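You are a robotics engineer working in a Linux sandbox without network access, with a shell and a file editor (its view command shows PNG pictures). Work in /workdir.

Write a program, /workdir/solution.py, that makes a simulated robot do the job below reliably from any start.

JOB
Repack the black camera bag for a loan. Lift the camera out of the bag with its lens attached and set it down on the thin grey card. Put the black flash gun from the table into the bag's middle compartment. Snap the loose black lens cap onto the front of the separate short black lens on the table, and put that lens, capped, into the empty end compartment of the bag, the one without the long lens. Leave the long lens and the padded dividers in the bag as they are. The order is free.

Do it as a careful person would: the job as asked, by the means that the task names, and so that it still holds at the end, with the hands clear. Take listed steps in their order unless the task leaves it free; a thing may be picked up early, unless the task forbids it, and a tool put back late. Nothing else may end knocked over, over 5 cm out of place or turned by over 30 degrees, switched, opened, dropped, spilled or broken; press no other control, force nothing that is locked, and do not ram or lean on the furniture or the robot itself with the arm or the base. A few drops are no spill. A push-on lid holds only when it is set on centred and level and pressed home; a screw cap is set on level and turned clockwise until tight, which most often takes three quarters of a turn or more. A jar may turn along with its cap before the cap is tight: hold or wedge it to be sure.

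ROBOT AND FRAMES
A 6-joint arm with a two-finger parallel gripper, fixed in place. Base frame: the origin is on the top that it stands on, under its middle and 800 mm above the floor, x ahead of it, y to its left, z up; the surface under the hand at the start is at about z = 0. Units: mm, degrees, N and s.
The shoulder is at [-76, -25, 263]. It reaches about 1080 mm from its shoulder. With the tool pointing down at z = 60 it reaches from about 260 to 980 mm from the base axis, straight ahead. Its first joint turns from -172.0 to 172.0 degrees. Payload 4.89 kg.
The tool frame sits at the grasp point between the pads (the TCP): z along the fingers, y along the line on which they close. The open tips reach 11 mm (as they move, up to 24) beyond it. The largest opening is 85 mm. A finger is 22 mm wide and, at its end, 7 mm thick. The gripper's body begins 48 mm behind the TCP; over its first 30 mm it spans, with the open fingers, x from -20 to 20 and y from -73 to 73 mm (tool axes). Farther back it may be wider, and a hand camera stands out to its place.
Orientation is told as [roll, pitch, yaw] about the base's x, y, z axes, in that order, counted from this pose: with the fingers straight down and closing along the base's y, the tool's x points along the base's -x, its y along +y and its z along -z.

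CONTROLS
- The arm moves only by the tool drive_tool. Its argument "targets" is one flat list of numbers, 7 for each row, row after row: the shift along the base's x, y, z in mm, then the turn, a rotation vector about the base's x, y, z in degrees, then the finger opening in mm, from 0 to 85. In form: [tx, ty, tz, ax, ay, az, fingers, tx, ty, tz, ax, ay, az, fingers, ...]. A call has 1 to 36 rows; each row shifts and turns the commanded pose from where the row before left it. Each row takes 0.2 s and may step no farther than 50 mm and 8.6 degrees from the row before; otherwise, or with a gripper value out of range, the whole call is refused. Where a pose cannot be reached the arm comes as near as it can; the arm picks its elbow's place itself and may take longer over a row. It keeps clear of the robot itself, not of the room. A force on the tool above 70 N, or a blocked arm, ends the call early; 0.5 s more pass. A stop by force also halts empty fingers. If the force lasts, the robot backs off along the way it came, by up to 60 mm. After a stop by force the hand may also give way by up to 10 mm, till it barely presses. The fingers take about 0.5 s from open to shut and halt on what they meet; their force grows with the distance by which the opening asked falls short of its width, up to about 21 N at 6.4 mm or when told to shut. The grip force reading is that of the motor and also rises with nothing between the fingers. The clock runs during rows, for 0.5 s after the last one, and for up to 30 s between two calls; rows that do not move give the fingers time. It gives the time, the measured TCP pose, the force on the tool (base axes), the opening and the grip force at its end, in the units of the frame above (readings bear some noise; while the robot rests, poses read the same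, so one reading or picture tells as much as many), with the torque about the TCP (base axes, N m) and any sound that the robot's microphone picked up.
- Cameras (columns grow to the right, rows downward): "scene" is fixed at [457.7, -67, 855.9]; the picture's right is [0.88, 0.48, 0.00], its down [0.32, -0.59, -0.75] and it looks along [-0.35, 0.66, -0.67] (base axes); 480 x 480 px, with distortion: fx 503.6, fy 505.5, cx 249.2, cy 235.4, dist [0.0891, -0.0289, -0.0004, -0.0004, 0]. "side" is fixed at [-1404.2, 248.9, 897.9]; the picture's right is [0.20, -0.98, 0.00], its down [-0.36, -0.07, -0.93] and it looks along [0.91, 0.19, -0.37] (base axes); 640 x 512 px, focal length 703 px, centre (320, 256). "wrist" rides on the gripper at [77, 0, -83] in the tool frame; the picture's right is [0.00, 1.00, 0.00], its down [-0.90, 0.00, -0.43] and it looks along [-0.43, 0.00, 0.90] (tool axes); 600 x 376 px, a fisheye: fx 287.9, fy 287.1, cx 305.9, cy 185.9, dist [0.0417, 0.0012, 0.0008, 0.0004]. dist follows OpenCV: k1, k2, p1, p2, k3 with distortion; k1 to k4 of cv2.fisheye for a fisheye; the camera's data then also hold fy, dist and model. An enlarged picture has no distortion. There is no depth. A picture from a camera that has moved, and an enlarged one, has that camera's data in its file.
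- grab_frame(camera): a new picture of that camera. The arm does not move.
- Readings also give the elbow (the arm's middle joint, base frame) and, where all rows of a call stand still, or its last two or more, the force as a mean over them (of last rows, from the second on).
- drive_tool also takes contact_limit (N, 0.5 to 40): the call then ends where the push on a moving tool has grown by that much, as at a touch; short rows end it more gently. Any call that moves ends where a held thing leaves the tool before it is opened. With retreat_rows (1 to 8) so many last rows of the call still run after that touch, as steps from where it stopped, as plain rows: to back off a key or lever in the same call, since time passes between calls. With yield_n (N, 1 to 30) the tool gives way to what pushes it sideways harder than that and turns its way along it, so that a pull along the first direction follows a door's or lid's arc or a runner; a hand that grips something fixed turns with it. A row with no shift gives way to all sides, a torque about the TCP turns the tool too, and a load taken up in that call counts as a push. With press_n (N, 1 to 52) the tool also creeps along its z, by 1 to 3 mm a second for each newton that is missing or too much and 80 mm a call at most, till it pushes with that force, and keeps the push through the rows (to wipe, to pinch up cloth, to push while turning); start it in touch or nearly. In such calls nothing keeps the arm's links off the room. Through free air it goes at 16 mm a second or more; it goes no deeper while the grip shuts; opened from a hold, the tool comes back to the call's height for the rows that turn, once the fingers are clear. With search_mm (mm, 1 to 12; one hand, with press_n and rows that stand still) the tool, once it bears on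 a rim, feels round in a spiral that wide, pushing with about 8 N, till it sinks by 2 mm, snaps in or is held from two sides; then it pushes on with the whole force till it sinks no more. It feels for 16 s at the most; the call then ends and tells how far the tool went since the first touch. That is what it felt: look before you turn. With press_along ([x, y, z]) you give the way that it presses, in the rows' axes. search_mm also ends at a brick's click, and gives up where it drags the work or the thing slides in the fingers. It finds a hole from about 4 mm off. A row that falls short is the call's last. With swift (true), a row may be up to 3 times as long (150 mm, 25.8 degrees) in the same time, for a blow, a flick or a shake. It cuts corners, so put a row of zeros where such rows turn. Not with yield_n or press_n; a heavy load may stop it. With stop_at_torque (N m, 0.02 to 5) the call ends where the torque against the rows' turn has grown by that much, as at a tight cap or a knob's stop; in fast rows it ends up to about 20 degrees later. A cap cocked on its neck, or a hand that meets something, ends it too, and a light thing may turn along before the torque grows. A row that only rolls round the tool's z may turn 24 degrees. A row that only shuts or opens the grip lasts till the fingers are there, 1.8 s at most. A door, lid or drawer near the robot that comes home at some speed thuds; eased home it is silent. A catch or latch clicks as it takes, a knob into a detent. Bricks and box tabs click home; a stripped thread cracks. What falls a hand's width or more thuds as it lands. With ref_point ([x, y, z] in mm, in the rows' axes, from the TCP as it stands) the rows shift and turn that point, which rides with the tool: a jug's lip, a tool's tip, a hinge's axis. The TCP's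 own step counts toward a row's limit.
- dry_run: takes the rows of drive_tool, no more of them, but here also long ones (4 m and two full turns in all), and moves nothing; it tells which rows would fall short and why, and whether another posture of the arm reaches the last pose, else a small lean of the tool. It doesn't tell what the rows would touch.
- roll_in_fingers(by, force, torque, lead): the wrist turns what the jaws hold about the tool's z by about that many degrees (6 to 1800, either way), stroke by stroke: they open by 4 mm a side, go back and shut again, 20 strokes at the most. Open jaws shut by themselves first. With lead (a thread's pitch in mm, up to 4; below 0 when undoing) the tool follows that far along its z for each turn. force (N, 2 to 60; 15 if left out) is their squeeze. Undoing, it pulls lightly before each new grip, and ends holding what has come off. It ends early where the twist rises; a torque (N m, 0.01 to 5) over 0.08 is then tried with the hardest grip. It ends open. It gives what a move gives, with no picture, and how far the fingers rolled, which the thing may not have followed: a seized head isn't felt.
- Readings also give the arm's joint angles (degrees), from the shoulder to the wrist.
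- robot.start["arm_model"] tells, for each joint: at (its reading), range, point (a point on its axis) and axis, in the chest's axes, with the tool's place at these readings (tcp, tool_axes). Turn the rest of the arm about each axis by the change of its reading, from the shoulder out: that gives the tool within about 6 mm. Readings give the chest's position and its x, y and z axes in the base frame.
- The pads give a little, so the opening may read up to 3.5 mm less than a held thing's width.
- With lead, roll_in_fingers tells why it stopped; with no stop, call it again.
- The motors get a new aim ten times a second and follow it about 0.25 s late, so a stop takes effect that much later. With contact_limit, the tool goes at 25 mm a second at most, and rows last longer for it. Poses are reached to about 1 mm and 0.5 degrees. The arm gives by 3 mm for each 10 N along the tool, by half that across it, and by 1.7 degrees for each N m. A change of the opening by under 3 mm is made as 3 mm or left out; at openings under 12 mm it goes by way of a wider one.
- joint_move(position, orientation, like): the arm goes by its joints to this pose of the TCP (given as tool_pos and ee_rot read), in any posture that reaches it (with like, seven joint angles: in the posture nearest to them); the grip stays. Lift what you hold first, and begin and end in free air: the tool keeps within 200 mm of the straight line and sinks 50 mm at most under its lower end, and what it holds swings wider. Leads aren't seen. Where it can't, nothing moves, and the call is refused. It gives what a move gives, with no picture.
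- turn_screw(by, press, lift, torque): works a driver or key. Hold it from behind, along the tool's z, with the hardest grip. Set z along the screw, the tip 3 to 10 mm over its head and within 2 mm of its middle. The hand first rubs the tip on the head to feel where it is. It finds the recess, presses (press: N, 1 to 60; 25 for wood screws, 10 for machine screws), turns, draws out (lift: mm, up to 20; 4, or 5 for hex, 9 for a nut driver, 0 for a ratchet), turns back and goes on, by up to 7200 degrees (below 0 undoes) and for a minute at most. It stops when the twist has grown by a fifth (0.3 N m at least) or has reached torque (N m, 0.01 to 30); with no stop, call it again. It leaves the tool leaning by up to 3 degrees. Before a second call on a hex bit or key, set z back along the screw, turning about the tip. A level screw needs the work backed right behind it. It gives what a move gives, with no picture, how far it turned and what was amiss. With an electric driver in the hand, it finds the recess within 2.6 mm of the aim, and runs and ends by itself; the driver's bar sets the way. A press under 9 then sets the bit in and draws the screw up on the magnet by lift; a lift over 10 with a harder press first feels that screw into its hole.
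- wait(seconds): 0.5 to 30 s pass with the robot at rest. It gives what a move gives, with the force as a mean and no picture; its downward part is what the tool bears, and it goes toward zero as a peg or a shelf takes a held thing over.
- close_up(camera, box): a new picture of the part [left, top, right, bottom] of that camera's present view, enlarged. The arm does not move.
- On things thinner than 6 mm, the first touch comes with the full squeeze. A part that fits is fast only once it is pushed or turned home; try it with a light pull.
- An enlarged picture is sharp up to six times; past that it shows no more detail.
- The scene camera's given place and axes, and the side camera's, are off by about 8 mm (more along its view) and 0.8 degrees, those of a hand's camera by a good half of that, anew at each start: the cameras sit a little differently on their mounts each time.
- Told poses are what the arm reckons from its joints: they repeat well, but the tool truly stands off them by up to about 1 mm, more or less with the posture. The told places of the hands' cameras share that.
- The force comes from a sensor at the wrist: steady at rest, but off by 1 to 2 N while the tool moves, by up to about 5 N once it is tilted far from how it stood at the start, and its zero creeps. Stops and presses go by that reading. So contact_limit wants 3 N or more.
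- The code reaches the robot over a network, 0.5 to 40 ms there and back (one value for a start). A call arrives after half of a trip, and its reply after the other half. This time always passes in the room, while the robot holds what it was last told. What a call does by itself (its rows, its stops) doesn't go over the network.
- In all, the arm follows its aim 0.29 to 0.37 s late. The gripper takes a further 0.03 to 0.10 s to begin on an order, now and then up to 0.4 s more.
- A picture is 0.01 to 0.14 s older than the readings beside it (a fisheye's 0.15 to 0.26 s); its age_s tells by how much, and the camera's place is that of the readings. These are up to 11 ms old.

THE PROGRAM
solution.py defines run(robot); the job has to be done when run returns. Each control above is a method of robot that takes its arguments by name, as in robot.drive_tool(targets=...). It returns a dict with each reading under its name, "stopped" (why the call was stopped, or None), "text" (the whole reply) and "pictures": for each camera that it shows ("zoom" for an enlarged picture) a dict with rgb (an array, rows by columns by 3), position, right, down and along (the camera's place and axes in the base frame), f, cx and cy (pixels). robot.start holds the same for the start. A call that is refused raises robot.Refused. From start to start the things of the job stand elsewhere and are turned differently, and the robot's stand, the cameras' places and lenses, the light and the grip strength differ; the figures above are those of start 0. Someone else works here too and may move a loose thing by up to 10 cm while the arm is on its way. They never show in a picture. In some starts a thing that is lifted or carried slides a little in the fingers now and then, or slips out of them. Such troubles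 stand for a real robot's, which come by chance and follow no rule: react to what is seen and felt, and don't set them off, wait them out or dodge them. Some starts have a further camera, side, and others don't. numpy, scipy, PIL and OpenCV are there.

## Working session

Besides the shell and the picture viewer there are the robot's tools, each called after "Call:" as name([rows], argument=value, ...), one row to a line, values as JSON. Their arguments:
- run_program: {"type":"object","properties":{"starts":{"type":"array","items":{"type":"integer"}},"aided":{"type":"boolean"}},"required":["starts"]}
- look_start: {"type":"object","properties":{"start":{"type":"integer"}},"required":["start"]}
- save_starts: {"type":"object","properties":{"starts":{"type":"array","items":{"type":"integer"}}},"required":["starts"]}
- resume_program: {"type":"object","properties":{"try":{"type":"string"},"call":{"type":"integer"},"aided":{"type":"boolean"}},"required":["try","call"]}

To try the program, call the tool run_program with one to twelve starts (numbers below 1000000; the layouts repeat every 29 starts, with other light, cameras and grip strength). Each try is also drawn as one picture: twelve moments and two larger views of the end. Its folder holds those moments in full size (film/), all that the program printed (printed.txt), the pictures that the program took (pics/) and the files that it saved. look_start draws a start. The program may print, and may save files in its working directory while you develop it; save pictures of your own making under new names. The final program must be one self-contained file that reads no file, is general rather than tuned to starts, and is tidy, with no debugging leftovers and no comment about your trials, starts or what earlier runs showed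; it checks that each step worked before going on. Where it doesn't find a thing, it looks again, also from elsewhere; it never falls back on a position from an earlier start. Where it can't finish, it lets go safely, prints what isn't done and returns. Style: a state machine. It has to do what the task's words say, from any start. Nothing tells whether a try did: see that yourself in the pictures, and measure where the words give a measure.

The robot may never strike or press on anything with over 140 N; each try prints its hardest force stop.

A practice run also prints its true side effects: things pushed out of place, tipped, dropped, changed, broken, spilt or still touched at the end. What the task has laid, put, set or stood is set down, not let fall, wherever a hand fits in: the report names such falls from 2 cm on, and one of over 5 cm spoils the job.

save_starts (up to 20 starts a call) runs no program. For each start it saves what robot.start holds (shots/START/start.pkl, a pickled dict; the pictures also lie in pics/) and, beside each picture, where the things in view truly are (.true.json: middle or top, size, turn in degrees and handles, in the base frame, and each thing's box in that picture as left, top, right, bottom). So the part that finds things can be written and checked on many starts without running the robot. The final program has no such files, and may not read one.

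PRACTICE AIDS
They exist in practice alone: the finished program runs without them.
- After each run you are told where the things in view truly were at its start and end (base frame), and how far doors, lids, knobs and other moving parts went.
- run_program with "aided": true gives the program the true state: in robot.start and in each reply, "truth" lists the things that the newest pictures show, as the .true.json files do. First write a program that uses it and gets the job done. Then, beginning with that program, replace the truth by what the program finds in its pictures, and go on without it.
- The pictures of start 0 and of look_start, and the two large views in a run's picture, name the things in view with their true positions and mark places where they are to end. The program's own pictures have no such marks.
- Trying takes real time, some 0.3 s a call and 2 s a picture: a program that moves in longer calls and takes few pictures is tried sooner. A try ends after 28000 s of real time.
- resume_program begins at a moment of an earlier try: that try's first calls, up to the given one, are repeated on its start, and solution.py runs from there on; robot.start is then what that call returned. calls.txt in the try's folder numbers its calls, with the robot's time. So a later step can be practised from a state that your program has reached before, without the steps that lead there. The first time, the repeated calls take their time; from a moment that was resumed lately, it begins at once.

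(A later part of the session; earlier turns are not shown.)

```bash
cd /workdir && wc -l dev/main.py && sed -n 1,420p dev/main.py
```

```text
1442 dev/main.py
"""Repack a camera bag: cap onto the short lens, camera onto the grey card, lens and flash gun into the bag.

Everything is found with the wrist camera, by fitting the things' outlines against the white table and a
plan of the bag to its inside. The camera's mounting error is solved for from those same sightings.

A pose of the hand is [x, y, z, yaw, lean]; a positive lean tips the fingers toward the wrist camera's side.
A place of a thing is [x, y, z, yaw]. Units are mm, degrees and N.
"""
import math
from collections import namedtuple
from dataclasses import dataclass, replace
from enum import Enum, auto
from functools import cached_property

import cv2
import numpy as np
from scipy import ndimage
from scipy.optimize import minimize
from scipy.spatial import ConvexHull
from scipy.spatial.transform import Rotation


class Setback(Exception):
    """A step didn't work out."""


# ---------------------------------------------------------------- geometry

def spin(angle):
    c, s = math.cos(math.radians(angle)), math.sin(math.radians(angle))
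    return np.array([[c, -s, 0.0], [s, c, 0.0], [0.0, 0.0, 1.0]])


def placed(points, place):
    """Points of a thing's own frame in the base frame."""
    return np.asarray(points, float) @ spin(place[3]).T + place[:3]


def nearest_turn(angle, reference):
    return reference + (angle - reference + 180) % 360 - 180


def apart(a, b):
    return math.hypot(a[0] - b[0], a[1] - b[1])


def over(place, z):
    return np.array([place[0], place[1], z], float)


def block(xs, ys, zs, bevel=0.0):
    corners = np.array([(x, y, z) for x in xs for y in ys for z in zs], float)
    inward = np.sign(corners.mean(0) - corners) * bevel
    return np.vstack([corners + inward * (1 - axis) for axis in np.eye(3)])


def drum(radius, bottom, top):
    angles = np.linspace(0, 2 * math.pi, 48, endpoint=False)
    return np.array([(radius * math.cos(a), radius * math.sin(a), z) for a in angles for z in (bottom, top)])


def level_grid(xs, ys, z):
    return np.stack(np.broadcast_arrays(xs[:, None], ys[None, :], z), -1)


def arch(heights):
    """The heights of a string drawn taut over these."""
    index = np.arange(len(heights))
    return np.max([np.interp(index, (i, j), heights[[i, j]], 0, 0) for i in index for j in index[i:]], axis=0)


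# ---------------------------------------------------------------- the things

DARK, GREY = (0.0, 0.33), (0.3, 0.75)
SHADE = 0.5  # the share of its tone that a thing keeps in a shadow
ALL_ROUND = range(0, 360, 30)


@dataclass(frozen=True, eq=False)
class Shape:
    """A thing as it rests on the table."""
    name: str
    parts: list  # convex pieces
    girth: tuple = ()  # range of the largest circle inside its silhouette
    middle: float = 0  # height of its axis or centre
    yaws: range = range(1)  # headings from which a fit is started
    tones: tuple = DARK  # brightness relative to the table
    slack: float = 0.8  # how true the pieces are
    pitch: float = 0  # how far it has tipped toward its y
    roll: float = 0  # and, before that, toward its x

    @cached_property
    def top(self):
        return np.vstack(self.parts)[:, 2].max()

    @cached_property
    def faces(self):
        return ConvexHull(np.vstack(self.parts)).equations

    def turned(self, points):
        """Points, counted from its middle as it stood, as they are once it has tipped."""
        return Rotation.from_euler('yx', [self.roll, -self.pitch], degrees=True).apply(points) + (0, 0, self.middle)

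    def tipped(self, pitch, roll=0):
        shape = replace(self, pitch=pitch, roll=roll, yaws=ALL_ROUND)
        parts = [shape.turned(part - (0, 0, self.middle)) for part in self.parts]
        lowest = np.vstack(parts)[:, 2].min()
        return replace(shape, parts=[part - (0, 0, lowest) for part in parts], middle=self.middle - lowest)

    def distances(self, place, points):
        """How far points are from its hull at least; negative within it."""
        return np.max((points - place[:3]) @ spin(place[3]) @ self.faces[:, :3].T + self.faces[:, 3], axis=-1)


LENS_HEIGHT, CAP_HEIGHT, CAP_WIDTH = 84, 5, 60
CAP = Shape('lens cap', [drum(30.1, 0, 4)], (20, 42))
CAP_LABEL = ((-14, 14), (-14, 14), 4)  # a level patch: x, y, height
LENS = Shape('short lens', [drum(30.8, 8, 40), drum(33.2, 31, 64), drum(30.2, 60, LENS_HEIGHT)], (22, 55), 46)
CAPPED_LENS = replace(LENS, parts=[*LENS.parts[:-1], drum(30.2, 60, LENS_HEIGHT + 4)])
LYING_LENS = replace(CAPPED_LENS, slack=1.5).tipped(90)
FLASH = Shape('flash gun', [block((-40, 20), (-19, 19), (0, 60), 3.5), block((27, 75), (-15, 15), (4, 56), 3.5),
                            block((15, 46), (-11, 11), (1, 59), 1), block((-44, -35), (-13, 13), (17, 43), 1)],
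              (14, 55), 30, ALL_ROUND)
CARD = Shape('grey card', [block((-90, 90), (-65, 65), (0, 2))], (40, 80), 1, ALL_ROUND[:6], GREY)
# The camera stands on its side as it does in the bag, with its grip up and its lens along y.
CAMERA = Shape('camera', [block((-28, 33), (-50, -1), (0, 107), 4), block((-28, 35), (-49, 17), (89, 123), 7),
                          block((-39, -23), (-52, 0), (30, 71), 1), block((-47, -30), (-45, -25), (44, 56)),
                          *(drum(*size)[:, [0, 2, 1]] + (0, 0, 50) for size in ((33, -5, 25), (35, 25, 70), (29, 70, 82)))],
               (26, 75), 50, ALL_ROUND, slack=3)
CAMERA_MIDDLE = (0, 0, 11)  # counted from the lens mount
# The ways in which a thing can come to rest once it has been lifted.
RESTING = {CAP.name: [CAP],
           LENS.name: [CAPPED_LENS, CAPPED_LENS.tipped(35), LYING_LENS],
           FLASH.name: [FLASH, FLASH.tipped(90)],
           CAMERA.name: [CAMERA.tipped(*turn) for turn in ((0, 0), (14, 0), (0, 90), (-90, 0), (10, -106), (11, -51),
                                                           (31, 180), (0, 180))]}

# The bag's frame: origin under the middle compartment, x toward the back wall, y toward the long lens.
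# BAG_PLAN is its inside as seen from BAG_VIEWPOINT, dark to light, drawn at the height of the dividers'
# tops; rows run along x and columns along y.
BAG_PLAN = np.array([[' .:+#'.index(mark) for mark in row] for row in (
    '....:+::.     :++:...............:##: .:###',
    '....::..    .:+:. ............... .##...+##',
    '+::.....    ::...::::+++++++:::... :#+...##',
    '#:..... .   ...:+++#########++:.    :#: ..#',
    ':....      .:++++:::::::::::...      +#....',
    '....  .  .:++::............: .       .++...',
    '..   .  .:::....   ..     .+:.        .#: .',
    '.. .   .::...::      ...  :#+.         :+..',
    '      ..... .##   ......  +##.        ..:: ',
    '            .##. ......  .:##.  ....  ...:.',
    '            .##:  .      .:##.        ..:.:',
    '            .##:  ...   ..:##.        ..:..',
    '             ##:    . ....:##:       ...:. ',
    '             ##+         .:##+       ..::. ',
    '.            ###.        .:##+       ..:+: ',
    '.            +##.        .:###      ...:+. ',
    '.            :##:        .:###       ..:+. ',
    '.            .##:        .:###.      .::+. ',
    '.            .##+  ..    .:+##.     ..::+. ',
    '.             ##+ ..:.   .:+##.     ..:::. ',
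    '.             +##  ..     :+##.     ...::. ',
    '.             :#:         .:#+       ..::. ',
    '.              :           .:.       ...:. ',
    ':.     ....:...........::. .:.:::.......:. ',
    ':::...::::::::..::.... .::...:::::::::.... ',
    '.::+:++++++++:::::.     .:+::::++++++++::. ',
    ' ..:++++++++++++++:      :+++++########+:. ',
    '. ..:++++++++++++++      :###########+::.  ',
    '..  .::+:+++++++#++.     .##########++:.   ',
)], np.float32)
PLAN_CELL, DIVIDER_TOP = 8, 142
BAG_VIEWPOINT = (10, -25, 470)
BAG_CORNERS = [(-150, 20, 192), (-148, 60, 195), (-125, 110, 200), (-92, 168, 140), (35, 215, 245), (120, 215, 130),
               (171, 99, 275), (171, -11, 280), (100, -110, 270), (105, -251, 150), (45, -262, 245), (-70, -245, 90),
               (-115, -180, 40), (-132, -90, 150)]
BAG = Shape('bag', [np.array([(x, y, z) for x, y, top in BAG_CORNERS for z in (0, top)])])
OVER_BAG = 340
END_COMPARTMENT = ((-15, 45), (-145, -90), 100)  # the patches that the lens and the flash gun cover
MIDDLE_COMPARTMENT = ((-45, 55), (-25, 25), 70)
CAMERA_DOT = np.array([-13, 13.5, 133])  # the orange dot on the camera's grip, as it is packed

# Poses of the hand, counted from that dot. The grip ends above the keys on the camera's back.
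CAMERA_GRIP = (-25.5, -13.5, -0.5, -90, 0)
CAMERA_PUSH = [(23, -13.5, 2, 0, -8), (-18, -13.5, 2, 0, -8)]
# Poses of the hand in the bag's frame.
CAMERA_WAY_OUT = [(-55, -25, 350, -90, 3), (-75, -45, 368, -90, 3)]
LENS_WAY_IN = [(18, -92, 345, -66, -3), (20, -88, 300, -66, -12), (26, -90, 205, -72, -21),
               (28, -94, 160, -77, -22), (19, -107, 122, -71, -16), (14, -111, 104, -72, -14)]
FLASH_WAY_IN = [(0, -22, 335, 4, 0), (4, -8, 260, 4, -8), (8, -2.5, 160, 4, -10)]

# A load in the hand: the range of its width, the push that sets it down, and the room it takes in the tool frame.
Load = namedtuple('Load', 'name widths push points')
CAP_HANG = 20
HELD_CAP = Load(CAP.name, (57, 63), 4, block((-22, 0, 22), (-22, 0, 22), (15, CAP_HANG)))
HELD_LENS = Load(LENS.name, (58, 70), 5, block((-33, 0, 33), (-25, 0, 25), (-25, 62)))
HELD_FLASH = Load(FLASH.name, (34, 42), 4, block((-60, 0, 60), (-19, 19), (0, 45, 100)))
HELD_FLAT_FLASH = HELD_FLASH._replace(widths=(55, 64))
HELD_CAMERA = Load(CAMERA.name, (59, 71), 6, block((-48, 0, 46), (-40, 30, 105), (-5, 122)))
HELD_FALLEN_CAMERA = Load(CAMERA.name, (58, 74), 10, block((-110, 0, 110), (-90, 0, 90), (0, 120)))


# ---------------------------------------------------------------- the arm

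FINGERS_DOWN = np.diag([-1.0, 1.0, -1.0])
BASE_AXIS, SHOULDER_HEIGHT = np.array([60.0, 0.0]), 263
WRIST_CAMERA = np.array([77.0, 0.0, -83.0])
OPEN, SHUT = 85.0, 0.0
# The hand, and the wrist camera's line of sight, as balls in the tool frame: x, y, z, radius.
HAND_BALLS = np.array([(0, 38, 5, 18), (0, -38, 5, 18), (0, 52, -45, 24), (0, -52, -45, 24), (50, 0, -50, 10),
                       (80, 0, -97, 22), (-40, 0, -100, 20), (0, 0, -150, 45), (0, 0, -242, 55)], float)


def hand_axes(yaw, lean):
    return Rotation.from_euler('ZY', [yaw, lean], degrees=True).as_matrix() @ FINGERS_DOWN


def hand_pose(point, yaw, lean, offset=(0, 0, 0)):
    """The pose that brings a point of the tool frame (offset) to a point of the base frame."""
    return np.array([*(np.asarray(point[:3], float) - hand_axes(yaw, lean) @ offset), yaw, lean])


def raised(pose, rise):
    return pose + np.array([0, 0, rise, 0, 0])


def backed_off(pose, distance):
    return hand_pose(pose, pose[3], pose[4], (0, 0, distance))


def tip_length(opening):
    """How far the finger tips reach beyond the TCP."""
    return math.sqrt(57.5 ** 2 - (opening / 2 - 5.7) ** 2) - 33


def bearing(point):
    return math.degrees(math.atan2(point[1] - BASE_AXIS[1], point[0] - BASE_AXIS[0]))


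def line(start, poses, pace):
    """Small steps from a pose through others."""
    steps = []
    for pose in poses:
        change = pose - start
        count = math.ceil(max(np.linalg.norm(change[:3]) / pace, math.hypot(*change[3:]) / min(7, pace / 2), 0.5))
        steps += [start + change * (i + 1) / count for i in range(count)]
        start = pose
    return steps


def round_base(start, goal):
    """Poses from one to another, on an arc round the robot's base where a straight line would cut it close."""
    count = 2 + int(abs(bearing(goal) - bearing(start)) / 50)
    way = np.linspace(start, goal, count)
    polar = np.linspace(*((bearing(pose), apart(pose, BASE_AXIS)) for pose in (start, goal)), count)
    way[:, :2] = [BASE_AXIS + radius * spin(angle)[:2, 0] for angle, radius in polar]
    return way


# amiss: too far (1), too near (-1) or in reach (0); roll: the last joint's angle; balls: the forearm's end.
Posture = namedtuple('Posture', 'amiss roll balls')


def posture(pose):
    side, _, along = hand_axes(pose[3], pose[4]).T
    wrist = pose[:3] - 242 * along - (*BASE_AXIS, SHOULDER_HEIGHT)
    swing = math.atan2(wrist[1], wrist[0]) - math.asin(134 / max(math.hypot(*wrist[:2]), 134))
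    outward, across = spin(math.degrees(swing)).T[:2]
    link = np.cross(across, along)
    link /= np.linalg.norm(link)
    out, up = (wrist + 100 * link) @ outward, wrist[2] + 100 * link[2]
    span = math.hypot(out, up)
    roll = math.degrees(math.atan2(np.cross(link, side) @ along, side @ link))
    upper_arm = math.atan2(up, out) + math.acos(min(1.0, (425 ** 2 + span ** 2 - 392 ** 2) / (850 * span)))
    amiss = 1 if span > 810 else -1 if out < 160 or math.degrees(upper_arm) > 103 else 0
    balls = [(*(pose[:3] - 242 * along + 100 * link - aside * across), 45) for aside in (0, 50, 100, 145)]
    return Posture(amiss, nearest_turn(roll, math.degrees(swing) - pose[3]), np.array(balls))


def reachable(pose):
    amiss, roll, balls = posture(pose)
    return not amiss and abs(roll) < 171 and balls[:, 2].min() > 130


def into_reach(pose):
    """The pose, shifted toward or away from the base until the arm reaches it."""
    pose = np.array(pose, float)
    outward = spin(bearing(pose))[:2, 0]
    for _ in range(150):
        amiss = posture(pose).amiss
        if not amiss:
            break
        pose[:2] -= 2 * amiss * outward
    return pose


def unwound(pose):
    """The same pose with the yaw that keeps the last joint in its range."""
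    pose = np.array(pose, float)
    for _ in range(2):
        roll = posture(pose).roll
        pose[3] += roll - np.clip(nearest_turn(roll, 0), -170, 170)
    return pose


class Arm:
    """Moves the hand along straight lines and watches what it holds."""

    def __init__(self, robot):
        self.robot = robot
        self.reply = robot.start
        self.opening = OPEN
        self.load = None
        self.lost = None
        self.heard = ''
        self.resync()

    @property
    def tcp(self):
        return np.array(self.reply['tool_pos'], float)

    @property
    def tool(self):
        return Rotation.from_euler('xyz', self.reply['ee_rot'], degrees=True).as_matrix() @ FINGERS_DOWN

    @property
    def gap(self):
        return float(np.clip(self.reply['opening'], SHUT, OPEN))

    def resync(self):
        """Take the measured pose as the commanded one."""
        self.axes = self.tool
        yaw, lean, _ = Rotation.from_matrix(self.axes @ FINGERS_DOWN).as_euler('ZYX', degrees=True)
        joints = self.reply['joint angles']
        self.pose = np.array([*self.tcp, nearest_turn(yaw, joints[0] - joints[-1]), lean])

    def drive(self, poses, **options):
        """One row for each pose. False if a touch or a force ended the move."""
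        rows = []
        for pose in poses:
            axes = hand_axes(pose[3], pose[4])
            turn = Rotation.from_matrix(axes @ self.axes.T).as_rotvec(degrees=True)
            rows.append([*(pose[:3] - self.pose[:3]), *turn, self.opening])
            self.pose, self.axes = np.array(pose, float), axes
        for first in range(0, len(rows), 36):
            self.reply = self.robot.drive_tool(targets=np.ravel(rows[first:first + 36]).tolist(), **options)
            lines = self.reply['text'].split('\n')
            self.heard += ' '.join(line for line in lines if line.startswith('heard'))
            short = 'out of reach' in self.reply['text']
            if self.reply['stopped'] or short:
                self.resync()
            if self.load and not self.load.widths[0] < self.gap < self.load.widths[1]:
                self.lost, self.load = (self.load.name, self.tcp), None
                raise Setback(f'the {self.lost[0]} slipped out of the fingers')
            if short:
                raise Setback('a pose was out of reach')
            if self.reply['stopped']:
                return False
        return True

    def move(self, *poses, pace=40):
        """Through free air, bending the way where it would leave the arm's reach."""
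        steps = [into_reach(step) for step in line(self.pose, poses, pace)]
        if not self.drive(line(self.pose, steps, 45) + steps[-1:] * 2):
            raise Setback(f"a move was cut short: {self.reply['stopped']}")
        self.resync()

    def feel(self, *poses, force, pace=5):
        """Slowly, as far as the first touch. True if there was one."""
        return not self.drive(line(self.pose, poses, pace), contact_limit=force)

    def rest(self):
        self.drive([self.pose] * 2)

    def fingers(self, opening):
        self.opening, self.load = opening, None
        self.rest()

    def grip(self, load):
        self.fingers(SHUT)
        if not load.widths[0] < self.gap < load.widths[1]:
            raise Setback(f'the fingers missed the {load.name}')
        self.load = load

    def press(self, force):
        self.drive([self.pose] * 5, press_n=force)


# ---------------------------------------------------------------- seeing

class View:
    """A picture of the wrist camera. mount is that camera's error: a shift and a turn in its own axes."""

    def __init__(self, picture, mount, arm):
        self.picture, self.mount = picture, mount
        self.origin = np.array(picture['position'], float)
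        self.axes = np.column_stack([picture[key] for key in ('right', 'down', 'along')])
        light = np.asarray(picture['rgb'], np.float32).mean(2) ** 2
        grey = np.sqrt(cv2.GaussianBlur(light, (0, 0), 0.6))
        self.tone = grey / np.percentile(grey, 90)
        self.free = np.zeros(grey.shape, np.uint8)
        self.free[3:-3, 3:-3] = 1
        half, tip = arm.gap / 2, tip_length(arm.gap)
        profile = ((half - 4, tip + 4), (half + 16, tip + 4), (half + 38, tip - 50), (76, -70), (10, -66),
                   (half - 4, tip - 45))
        screens = [np.array([(x, side * y, z) for x in (-17, 17) for y, z in profile]) for side in (-1, 1)]
        if arm.load is HELD_CAMERA:
            screens.append(arm.load.points)
        for points in screens:
            pixels = self.project(points @ arm.tool.T + arm.tcp)
            cv2.fillConvexPoly(self.free, cv2.convexHull(pixels.astype(np.int32)), 0)

    def camera(self, mount=None):
        mount = self.mount if mount is None else mount
        turn = Rotation.from_rotvec(mount[3:], degrees=True).as_matrix()
        return self.origin + self.axes @ mount[:3], self.axes @ turn

    def local(self, points):
        origin, axes = self.camera()
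        return (np.asarray(points, float) - origin) @ axes
```

```bash
cd /workdir && sed -n 420,900p dev/main.py
```

```text
        return (np.asarray(points, float) - origin) @ axes

    def at_height(self, ray, z, mount=None):
        """Where a ray, given in the camera's axes, comes to a height."""
        origin, axes = self.camera(mount)
        ray = axes @ ray
        return origin + ray * (z - origin[2]) / ray[2]

    def flat(self, points):
        """Points as a camera without distortion would show them."""
        q = self.local(points)
        return (300 * q[:, :2] / np.maximum(q[:, 2:], 1)).astype(np.float32)

    def project(self, points):
        picture, q = self.picture, self.local(points)
        if picture.get('model') == 'fisheye':
            radius = np.hypot(q[..., 0], q[..., 1]) + 1e-9
            angle = np.arctan2(radius, q[..., 2])
            scale = angle * np.polyval([*picture['dist'][3::-1], 1], angle ** 2) / radius
        else:
            scale = 1 / np.maximum(q[..., 2], 1)
        focal = picture['f'], picture.get('fy', picture['f'])
        return q[..., :2] * scale[..., None] * focal + (picture['cx'], picture['cy'])

    def sample(self, pixels):
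        """The brightness at these pixels, and whether the hand leaves them free."""
        maps = pixels[..., 0].astype(np.float32), pixels[..., 1].astype(np.float32)
        return cv2.remap(self.tone, *maps, cv2.INTER_LINEAR), cv2.remap(self.free, *maps, cv2.INTER_NEAREST) > 0

    def plan(self, z, half, cell, yaw=0):
        """The picture laid onto a level grid under the camera."""
        steps = np.arange(-half, half + cell / 2, cell)
        grid = placed(level_grid(steps, steps, z), np.array([*self.origin[:2], 0, yaw]))
        return (grid, *self.sample(self.project(grid)))


def outline(view, shape, place):
    """Points of the shape that lie on its silhouette, with their pixels and outward normals."""
    hulls = []
    for part in shape.parts:
        flat = view.flat(placed(part, place))
        order = cv2.convexHull(flat, returnPoints=False)[:, 0]
        hulls.append((part[order], flat[order]))
    points, ahead = [], []
    for corners, hull in hulls:
        ring = np.vstack([corners, corners[:1]])
        run = np.r_[0, np.cumsum(np.linalg.norm(np.diff(ring, axis=0), axis=1))]
        at = np.arange(1.0, run[-1] - 1, 3.0)
        here, there = (np.column_stack([np.interp(s, run, axis) for axis in ring.T]) for s in (at, at + 0.3))
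        bare = [all(other is hull or cv2.pointPolygonTest(other, spot, False) < 0 for _, other in hulls)
                for spot in view.flat(placed(here, place)).tolist()]
        points.append(here[bare])
        ahead.append(there[bare])
    points = np.vstack(points)
    pixels = view.project(placed(points, place))
    along = view.project(placed(np.vstack(ahead), place)) - pixels
    return points, pixels, along[:, ::-1] * (1, -1) / (np.linalg.norm(along, axis=1, keepdims=True) + 1e-9)


def find_edges(view, shape, place, span):
    """Steps from the thing's tone to a lighter one, within span pixels of its expected silhouette.

    Returns the shape's points that have one, the steps' pixels and normals, the share of the silhouette
    that is in view, and the share of that which lies right on a step. Where the thing borders on
    something dark, its silhouette counts as hidden.
    """
    points, pixels, normals = outline(view, shape, place)
    steps = np.arange(-span - 3, span + 3.25, 0.5)
    tone, free = view.sample(pixels[:, None] + steps[:, None] * normals[:, None])
    inner, outer = np.minimum(tone[:, :-12], tone[:, 2:-10]), np.minimum(tone[:, 10:-2], tone[:, 12:])
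    likely = (inner > SHADE * shape.tones[0]) & (inner < shape.tones[1] + 0.1) & (outer > np.maximum(0.3, 1.2 * inner))
    rise = (tone[:, 8:-4] - tone[:, 4:-8]) * (likely & free[:, :-12] & free[:, 12:])
    best = np.argmax(rise * (1 - 0.3 * np.abs(steps[6:-6]) / span), axis=1)
    rows, near = np.arange(len(points))[:, None], best[:, None] + np.arange(2, 11)
    slope = np.maximum(tone[rows, near + 1] ** 2 - tone[rows, near - 1] ** 2, 0) ** 2
    offset = (slope * steps[near]).sum(1) / (slope.sum(1) + 1e-9)
    found = rise.max(1) > 0.06
    visible = free[:, span * 2:-span * 2].all(1) & (found | (tone[:, -1] > max(0.3, 1.5 * shape.tones[0])))
    slack = max(1.3, shape.slack * view.picture['f'] / np.linalg.norm(view.local(place[:3])))
    support = np.sum(found & visible & (np.abs(offset) < slack)) / max(visible.sum(), 1)
    return points[found], (pixels + offset[:, None] * normals)[found], normals[found], visible.mean(), support


def is_chrome_first(view, place):
    """Whether a lying lens has its lighter end, the mount, toward the y of a place."""
    ends = placed([[(x, side * y, 45) for x in (-15, 0, 15) for y in range(16, 38)] for side in (1, -1)], place)
    ahead, behind = view.sample(view.project(ends))[0].mean(1)
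    return ahead > behind


Fit = namedtuple('Fit', 'shape place visible support')


def fit(view, shape, place):
    """Slide, raise and turn the shape until its silhouette lies on the picture's edges."""
    place = np.array(place, float)
    level, leeway = place[2], 12 + 0.02 * np.linalg.norm(view.local(place[:3]))
    nudges = np.eye(4 if len(shape.yaws) > 1 else 3, 4)
    for span, stiffness in ((10, 100), (10, 100), (6, 0.02), (4, 0.02), (3, 0.02), (3, 0.02)):
        points, pixels, normals, visible, _ = find_edges(view, shape, place, span)
        if len(points) < 10 or abs(place[2] - level) > leeway:
            return Fit(shape, place, visible, 0.0)
        error, *nudged = (((view.project(placed(points, place + nudge)) - pixels) * normals).sum(1)
                          for nudge in (0, *nudges))
        slopes = (np.array(nudged) - error).T
        spring = stiffness * nudges[:, 2]
        change = np.zeros(len(nudges))
        for _ in range(4):
            weighted = slopes.T / (1 + ((error + slopes @ change) / (0.3 * span)) ** 2)
            change = -np.linalg.solve(weighted @ slopes + np.diag(spring + 0.02),
                                      weighted @ error + spring * (place[2] - level))
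        place += change @ nudges
    if shape is LYING_LENS and is_chrome_first(view, place):
        return Fit(shape, place, visible, 0.0)
    return Fit(shape, place, *find_edges(view, shape, place, 3)[3:])


def fit_capped_lens(view, place):
    """The best fit of the lens with the cap lying on it, and how far the cap juts out along the fit's yaw."""
    fits = [(fit(view, CAPPED_LENS, place), 0)]
    for overhang in (3, 6, 9, 12, 15, 18, 22) if fits[0][0].support < 0.8 else ():
        shape = replace(LENS, parts=[*LENS.parts, CAP.parts[0] + (overhang, 0, LENS_HEIGHT)], yaws=range(0, 360, 45))
        fits += [(fit(view, shape, (*place[:3], yaw)), overhang) for yaw in shape.yaws]
    return max(fits, key=lambda pair: pair[0].support)


def blobs(view, shape):
    """Middles of the patches on the white table that have about the shape's tone and size."""
    cell = 4
    grid, tone, free = view.plan(shape.top / 2, 800, cell)
    labels, count = ndimage.label(ndimage.binary_opening(free & (tone > 0.7), iterations=2))
    if not count:
        return []
    sizes = np.bincount(labels.ravel())[1:]
    white = np.isin(labels, 1 + np.flatnonzero(sizes > 0.15 * sizes.max())).astype(np.uint8)
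    table = cv2.fillConvexPoly(np.zeros_like(white), cv2.convexHull(cv2.findNonZero(white)), 1) > 0
    patches = table & free & (tone > shape.tones[0]) & (tone < shape.tones[1])
    depth = cell * ndimage.distance_transform_edt(ndimage.binary_closing(patches, iterations=2))
    smooth = ndimage.gaussian_filter(depth, 1.5)
    peaks = (smooth == ndimage.maximum_filter(smooth, 9)) & (depth > shape.girth[0]) & (depth < shape.girth[1])
    return [point for point in grid[peaks] if 250 < apart(point, BASE_AXIS) < 1120]


def has_tone(view, shape, place):
    """Whether the inside of the silhouette is mostly no lighter than the thing."""
    _, pixels, _ = outline(view, shape, place)
    middle = pixels.mean(0)
    tone, free = view.sample(middle + (pixels - middle) * np.array([0.3, 0.55, 0.8])[:, None, None])
    return free.any() and np.mean(tone[free] < shape.tones[1] + 0.07) > 0.65


def likeness(found):
    """A shape that fits only when sunk or lifted is less likely to be the right one."""
    return found.visible * found.support - abs(found.place[2]) / 100


def detect(view, shapes, spots):
    """The best fit of one of a thing's shapes at one of these spots, or None."""
    fits = [fit(view, shape, (x, y, 0, yaw)) for x, y, _ in spots for shape in shapes for yaw in shape.yaws]
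    good = [f for f in fits if f.visible * f.support > 0.66 and has_tone(view, f.shape, f.place)]
    return max(good, key=likeness, default=None)


def match_bag(view):
    """The bag's place at which its plan is most like the picture, and a score for that (up to 1)."""
    best = -1.0, None
    for yaw in range(0, 360, 6):
        grid, tone, free = view.plan(DIVIDER_TOP, 520, PLAN_CELL, yaw)
        tone = np.where(free, np.minimum(tone, 1), 0.3).astype(np.float32)
        scores = cv2.matchTemplate(tone, BAG_PLAN, cv2.TM_CCOEFF_NORMED)
        i, j = np.unravel_index(np.argmax(scores), scores.shape)
        if scores[i, j] > best[0]:
            best = scores[i, j], np.r_[grid[i + BAG_PLAN.shape[0] // 2, j + BAG_PLAN.shape[1] // 2, :2], yaw]
    xs, ys = ((np.arange(3 * n) - (3 * n - 1) / 2) * PLAN_CELL / 3 for n in BAG_PLAN.shape)
    cells = level_grid(xs, ys, DIVIDER_TOP)

    def unlikeness(guess):
        tone, free = (cv2.resize(layer.astype(np.float32), BAG_PLAN.shape[::-1], interpolation=cv2.INTER_AREA)
                      for layer in view.sample(view.project(placed(cells, np.insert(guess, 2, 0)))))
        seen = free > 0.99
        return -np.corrcoef(tone[seen], BAG_PLAN[seen])[0, 1] if seen.mean() > 0.4 else 0.0

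    simplex = best[1] + np.vstack([np.zeros(3), 3 * np.eye(3)])
    result = minimize(unlikeness, best[1], method='Nelder-Mead',
                      options={'initial_simplex': simplex, 'xatol': 0.1, 'fatol': 1e-3})
    return np.insert(result.x, 2, 0), -result.fun


def camera_in_bag(view, bag):
    """The place of the camera's orange dot in the bag's frame, with the yaw of the seams beside it, or None."""
    grid = level_grid(np.arange(-75, 50, 0.4), np.arange(-50, 42, 0.4), CAMERA_DOT[2])
    pixels = view.project(placed(grid, bag)).astype(np.float32)
    rgb = cv2.GaussianBlur(cv2.remap(np.float32(view.picture['rgb']), pixels, None, cv2.INTER_LINEAR), (0, 0), 1)
    warmth = (rgb[..., 0] - rgb[..., 2]) / (rgb.sum(2) + 60)
    warmth -= np.median(warmth)
    if warmth.max() < 0.15:
        return None
    labels, _ = ndimage.label(warmth > max(0.12, 0.6 * warmth.max()))
    dot = grid[labels == labels.flat[np.argmax(warmth)]].mean(0)
    along_x, along_y = np.gradient(rgb.mean(2))
    slopes = (along_x + 1j * along_y)[np.linalg.norm(grid - dot - CAMERA_GRIP[:3], axis=2) < 22]
    return np.r_[dot, np.angle(np.sum(slopes ** 4 / (np.abs(slopes) ** 2 + 1e-6)), deg=True) / 4]


def shows_detail(view, place, patch):
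    """Whether a level patch in a thing's frame shows edges or lettering rather than a plain surface."""
    xs, ys, z = patch
    tone, _ = view.sample(view.project(placed(level_grid(np.arange(*xs, 0.5), np.arange(*ys, 0.5), z), place)))
    detail = cv2.GaussianBlur(tone, (0, 0), 1.5) - cv2.GaussianBlur(tone, (0, 0), 5)
    return np.percentile(np.abs(detail), 97) > 0.14 * np.median(tone)


class Eyes:
    """Keeps track of the things on the table and of the wrist camera's mounting error."""

    def __init__(self, robot, arm):
        self.robot, self.arm = robot, arm
        self.mount = np.zeros(6)
        self.sought = {shape.name: [shape] for shape in (LENS, CAP, CARD, FLASH)}
        self.bag = None
        self.shapes = {}
        self.places = {}
        self.last_known = {}
        self.first_seen = {}
        self.sightings = {}
        self.pairs = []
        self.last = None

    def enlarge(self, view, point, half):
        height, width = view.tone.shape
        u, v = np.clip(view.project(point), half, (width - half, height - half)).astype(int).tolist()
        reply = self.robot.close_up(camera='wrist', box=[u - half, v - half, u + half, v + half])
        return View(reply['pictures']['zoom'], self.mount, self.arm)

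    def look(self, *wanted):
        """Take a picture and note the things in it. A wanted one is forgotten if it isn't seen."""
        view = self.last = View(self.robot.grab_frame(camera='wrist')['pictures']['wrist'], self.mount, self.arm)
        for name, shapes in self.sought.items():
            if self.arm.load and self.arm.load.name == name:
                continue
            found = self.follow(view, name, *((0.15, 0.6) if name in wanted else (0.8, 0.75)))
            if not found or (len(shapes) > 1 and name in wanted and found.support < 0.85):
                spots = blobs(view, shapes[0])
                if name in self.last_known and name not in self.places:
                    spots.append(over(self.last_known[name], 1))
                anew = detect(view, shapes, [spot for spot in spots if self.is_vacant(spot, name)])
                found = max(filter(None, (found, anew)), key=likeness, default=None)
            if found:
                self.note(view, found)
            elif name in wanted:
                self.places.pop(name, None)
        return view

    def follow(self, view, name, visible, support):
        """The fit of a thing at its known place if that is good enough, else None."""
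        if name not in self.places:
            return None
        found = fit(view, self.shapes[name], self.places[name])
        good = found.visible > visible and found.support > support and has_tone(view, found.shape, found.place)
        return found if good else None

    def is_vacant(self, spot, name):
        """Whether neither the bag nor a thing other than the named one stands at a spot."""
        return (self.bag is None or BAG.distances(self.bag, spot) > -10) and all(
            apart(spot, place) > 35 for other, place in self.places.items() if other not in (name, CAP.name, CARD.name))

    def note(self, view, found):
        name, height = found.shape.name, 0.7 * found.shape.top
        ray = view.local(found.place[:3] + (0, 0, height))
        if found.support > 0.8 and found.visible > 0.3 and len(self.sought[name]) == 1:
            earlier = self.sightings.setdefault(name, [])
            self.pairs += [(other, (view, ray), height) for other in earlier[-4:]]
            earlier.append((view, ray))
            self.calibrate()
        self.expect(found.shape, np.array([*view.at_height(ray, height)[:2], 0, found.place[3]]))

    def expect(self, shape, place):
        self.shapes[shape.name] = shape
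        self.places[shape.name] = self.last_known[shape.name] = place
        self.first_seen.setdefault(shape.name, place)

    def forget(self, name):
        self.places.pop(name, None)
        self.sightings.pop(name, None)

    def calibrate(self):
        """Find the mounting error at which sightings of one thing agree; a thing that was moved is an outlier."""
        def gaps(mount):
            return np.array([(a.at_height(ray_a, z, mount) - b.at_height(ray_b, z, mount))[:2]
                             / (0.1 + 0.001 * (np.linalg.norm(ray_a) + np.linalg.norm(ray_b)))
                             for (a, ray_a), (b, ray_b), z in self.pairs]).reshape(-1, 2)

        start = gaps(np.zeros(6))
        slopes = np.stack([gaps(nudge) - start for nudge in np.eye(6)], -1)
        prior = np.diag(1 / np.array([5, 5, 6, 0.4, 0.4, 0.4]) ** 2)
        mount = np.zeros(6)
        for scale in (20, 10, 5, 3, 2, 2):
            weights = 1 / (1 + np.sum((start + slopes @ mount) ** 2, 1) / scale ** 2) ** 2
            weighted = slopes * weights[:, None, None]
            mount = -np.linalg.solve(np.einsum('nki,nkj->ij', weighted, slopes) + prior,
                                     np.einsum('nki,nk->i', weighted, start))
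        self.mount[:] = mount


# ---------------------------------------------------------------- the job

class State(Enum):
    NEXT_PART = auto()
    SURVEY = auto()
    FIND_CAP = auto()
    PICK_CAP = auto()
    FLIP_CAP = auto()
    SEAT_CAP = auto()
    CHECK_CAP = auto()
    CENTRE_CAP = auto()
    PRESS_CAP = auto()
    FIND_LENS = auto()
    STAND_LENS = auto()
    PICK_LENS = auto()
    STOW_LENS = auto()
    FIND_CAMERA = auto()
    RIGHT_CAMERA = auto()
    LIFT_CAMERA = auto()
    PICK_CAMERA = auto()
    SET_CAMERA = auto()
    CHECK_CAMERA = auto()
    FIND_FLASH = auto()
    TURN_FLASH = auto()
    PICK_FLASH = auto()
    STOW_FLASH = auto()
    FINISH = auto()


# A part of the job: its first state, and the parts that have to be done before it.
Part = namedtuple('Part', 'words first needs')
FINDING = Part('finding the bag', State.SURVEY, ())
CAPPING = Part('snapping the cap onto the short lens', State.FIND_CAP, (FINDING,))
UNPACKING = Part('setting the camera on the grey card', State.FIND_CAMERA, (FINDING,))
PARTS = [FINDING, CAPPING,
         Part('putting the capped lens into the end compartment', State.FIND_LENS, (CAPPING,)),
         UNPACKING,
         Part('putting the flash gun into the middle compartment', State.FIND_FLASH, (UNPACKING,))]
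TRIES = 12

# Options for working at a thing; the last entry of each is its own cost.
ANY_YAW = [(yaw, 0) for yaw in range(-330, 331, 15)]
EITHER_WAY = [(0, 0), (180, 0)]
FLASH_LEANS = [(33, 0), (28, 30), (23, 60)]


class Job:
    def __init__(self, robot):
        self.robot = robot
        self.arm = Arm(robot)
        self.eyes = Eyes(robot, self.arm)
        self.part = None
        self.done = set()
        self.setbacks = dict.fromkeys(PARTS, 0)
        self.way_up = []  # how the hand gets clear from where it is
        self.way_back = []  # how it takes its load back
        self.cap_top = None
        self.overhang = 0
        self.camera_dot = None
        self.camera_righted = False
        self.camera_hold = None  # the camera's shape, the hand's turn from it and lean, its foot in the tool frame

    @property
    def bag(self):
        return self.eyes.bag

    # -- getting about

    def in_bag(self, *poses):
        """Poses of the bag's frame in the base frame."""
        return [unwound([*placed(pose[:3], self.bag), pose[3] + self.bag[3], pose[4]]) for pose in poses]

    def room(self, pose, names=()):
        """How far the hand and its load stay from the bag and from the named things at a pose."""
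        balls = HAND_BALLS
        if self.arm.load:
            balls = np.vstack([balls, np.pad(self.arm.load.points, ((0, 0), (0, 1)))])
        balls = np.column_stack([balls[:, :3] @ hand_axes(pose[3], pose[4]).T + pose[:3], balls[:, 3]])
        balls = np.vstack([balls, posture(pose).balls])
        things = [(BAG, self.bag), *((self.eyes.shapes[name], self.eyes.places[name]) for name in names)]
        return min(np.min(shape.distances(place, balls[:, :3]) - balls[:, 3]) for shape, place in things)

    def rising(self):
        """What is left of the way up that the present step has laid out."""
        above = [pose for pose in self.way_up if pose[2] > self.arm.pose[2] + 3]
        self.way_up = []
        return above

    def withdraw(self):
        above = self.rising()
        if above:
            self.arm.move(*above, pace=20)

    def travel(self, goal):
        """Up, across and down, no higher than the things on the way call for."""
        load = self.arm.load
        above = self.rising()
        start = above[-1] if above else self.arm.pose
        way = np.array([start, *line(start, round_base(start, goal)[1:], 24)])
        ceiling = max(OVER_BAG, start[2], goal[2])
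        tallest = max([LENS_HEIGHT, *(self.eyes.shapes[name].top for name in self.eyes.places)])
        way[:, 2] = tallest + 35 + (load.points[:, 2].max() if load else 24)
        if self.bag is None:
            way[:, 2] = ceiling
        elif apart(start, goal) > 40 or abs(start[3] - goal[3]) > 10:
            margin = min([30, *(room - 3 for room in map(self.room, (start, goal)) if room > 12)])
            for pose in way:
                while pose[2] < ceiling and self.room(pose) < margin:
                    pose[2] = min(ceiling, pose[2] + 10)
        way[[0, -1], 2] = np.maximum(way[[0, -1], 2], (start[2], goal[2]))
        way[:, 2] = arch(way[:, 2])
        bends = np.abs(np.diff(way, 2, axis=0)).max(1) > 1e-6
        self.arm.move(*above, *way[np.r_[way[0, 2] > start[2], bends, way[-1, 2] > goal[2]]], goal)

    def look_down(self, point, turn, lean=10):
        """Bring the wrist camera to a point, with the hand turned so far from the arm's heading."""
        self.travel(into_reach(hand_pose(point, bearing(point) + turn, lean, WRIST_CAMERA)))

    def look_over(self, place, *wanted):
        """A picture from well above a place, with the hand turned as it is."""
        self.travel(into_reach(unwound(hand_pose(over(place, 450), self.arm.pose[3], 15, WRIST_CAMERA))))
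        self.eyes.look(*wanted)

    # -- finding things

    def sweep(self, heading):
        """Pictures from high over the table, first at this bearing and then farther and farther from it."""
        for offset, radius, turn in ((0, 660, -90), (-25, 660, -90), (25, 660, -90), (0, 520, 90), (-12, 800, -150),
                                     (-55, 640, -90), (55, 640, -90), (-90, 640, -90), (90, 640, -90)):
            angle = np.clip(heading + offset, -130, 130)
            self.look_down((*(BASE_AXIS + radius * spin(angle)[:2, 0]), 600), turn)
            yield self.eyes.look()

    def glance(self, name):
        """Look for a thing where it last was, unless its place is known. True if it is on the table."""
        if name not in self.eyes.places and name in self.eyes.last_known:
            self.look_over(self.eyes.last_known[name])
        return name in self.eyes.places

    def search(self, name):
        """Look for a thing from high up and from several sides. True once it is seen."""
        if name in self.eyes.places or any(name in self.eyes.places for _ in self.sweep(bearing(self.bag) + 8)):
            return True
        self.setbacks[self.part] += TRIES // 2
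        return False

    def locate(self, name):
        """The shape in which a thing rests on the table, and its place."""
        if name not in self.eyes.places and self.arm.load:
            raise Setback(f'the {name} has to be looked for with an empty hand')
        if not (self.glance(name) or self.search(name)):
            raise Setback(f'the {name} is nowhere to be seen')
        return self.eyes.shapes[name], self.eyes.places[name]

    def best(self, name, place, stations, options, least_room=-15):
        """Of the options for working at a thing, the one with the most room and the least turning, or None.

        stations(place, option) gives the poses to look from and to work at.
        """
        others = [other for other in self.eyes.places if other not in (name, CARD.name)]
        merits = {}
        for option in options:
            poses = stations(place, option)
            if all(map(reachable, poses)):
                room = min(self.room(pose, others) for pose in poses)
                if room > least_room:
                    merits[option] = min(room, 35) - 0.03 * abs(poses[0][3] - self.arm.pose[3]) - option[-1]
        return max(merits, key=merits.get, default=None)

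    def choose(self, name, *terms, **demands):
        option = self.best(name, *terms, **demands)
        if option is None:
            raise Setback(f'the hand has no room to work at the {name}')
        return option

    def approach(self, name, stations, options, **demands):
        """Go to look at a thing from close by. Returns the option that was chosen."""
```

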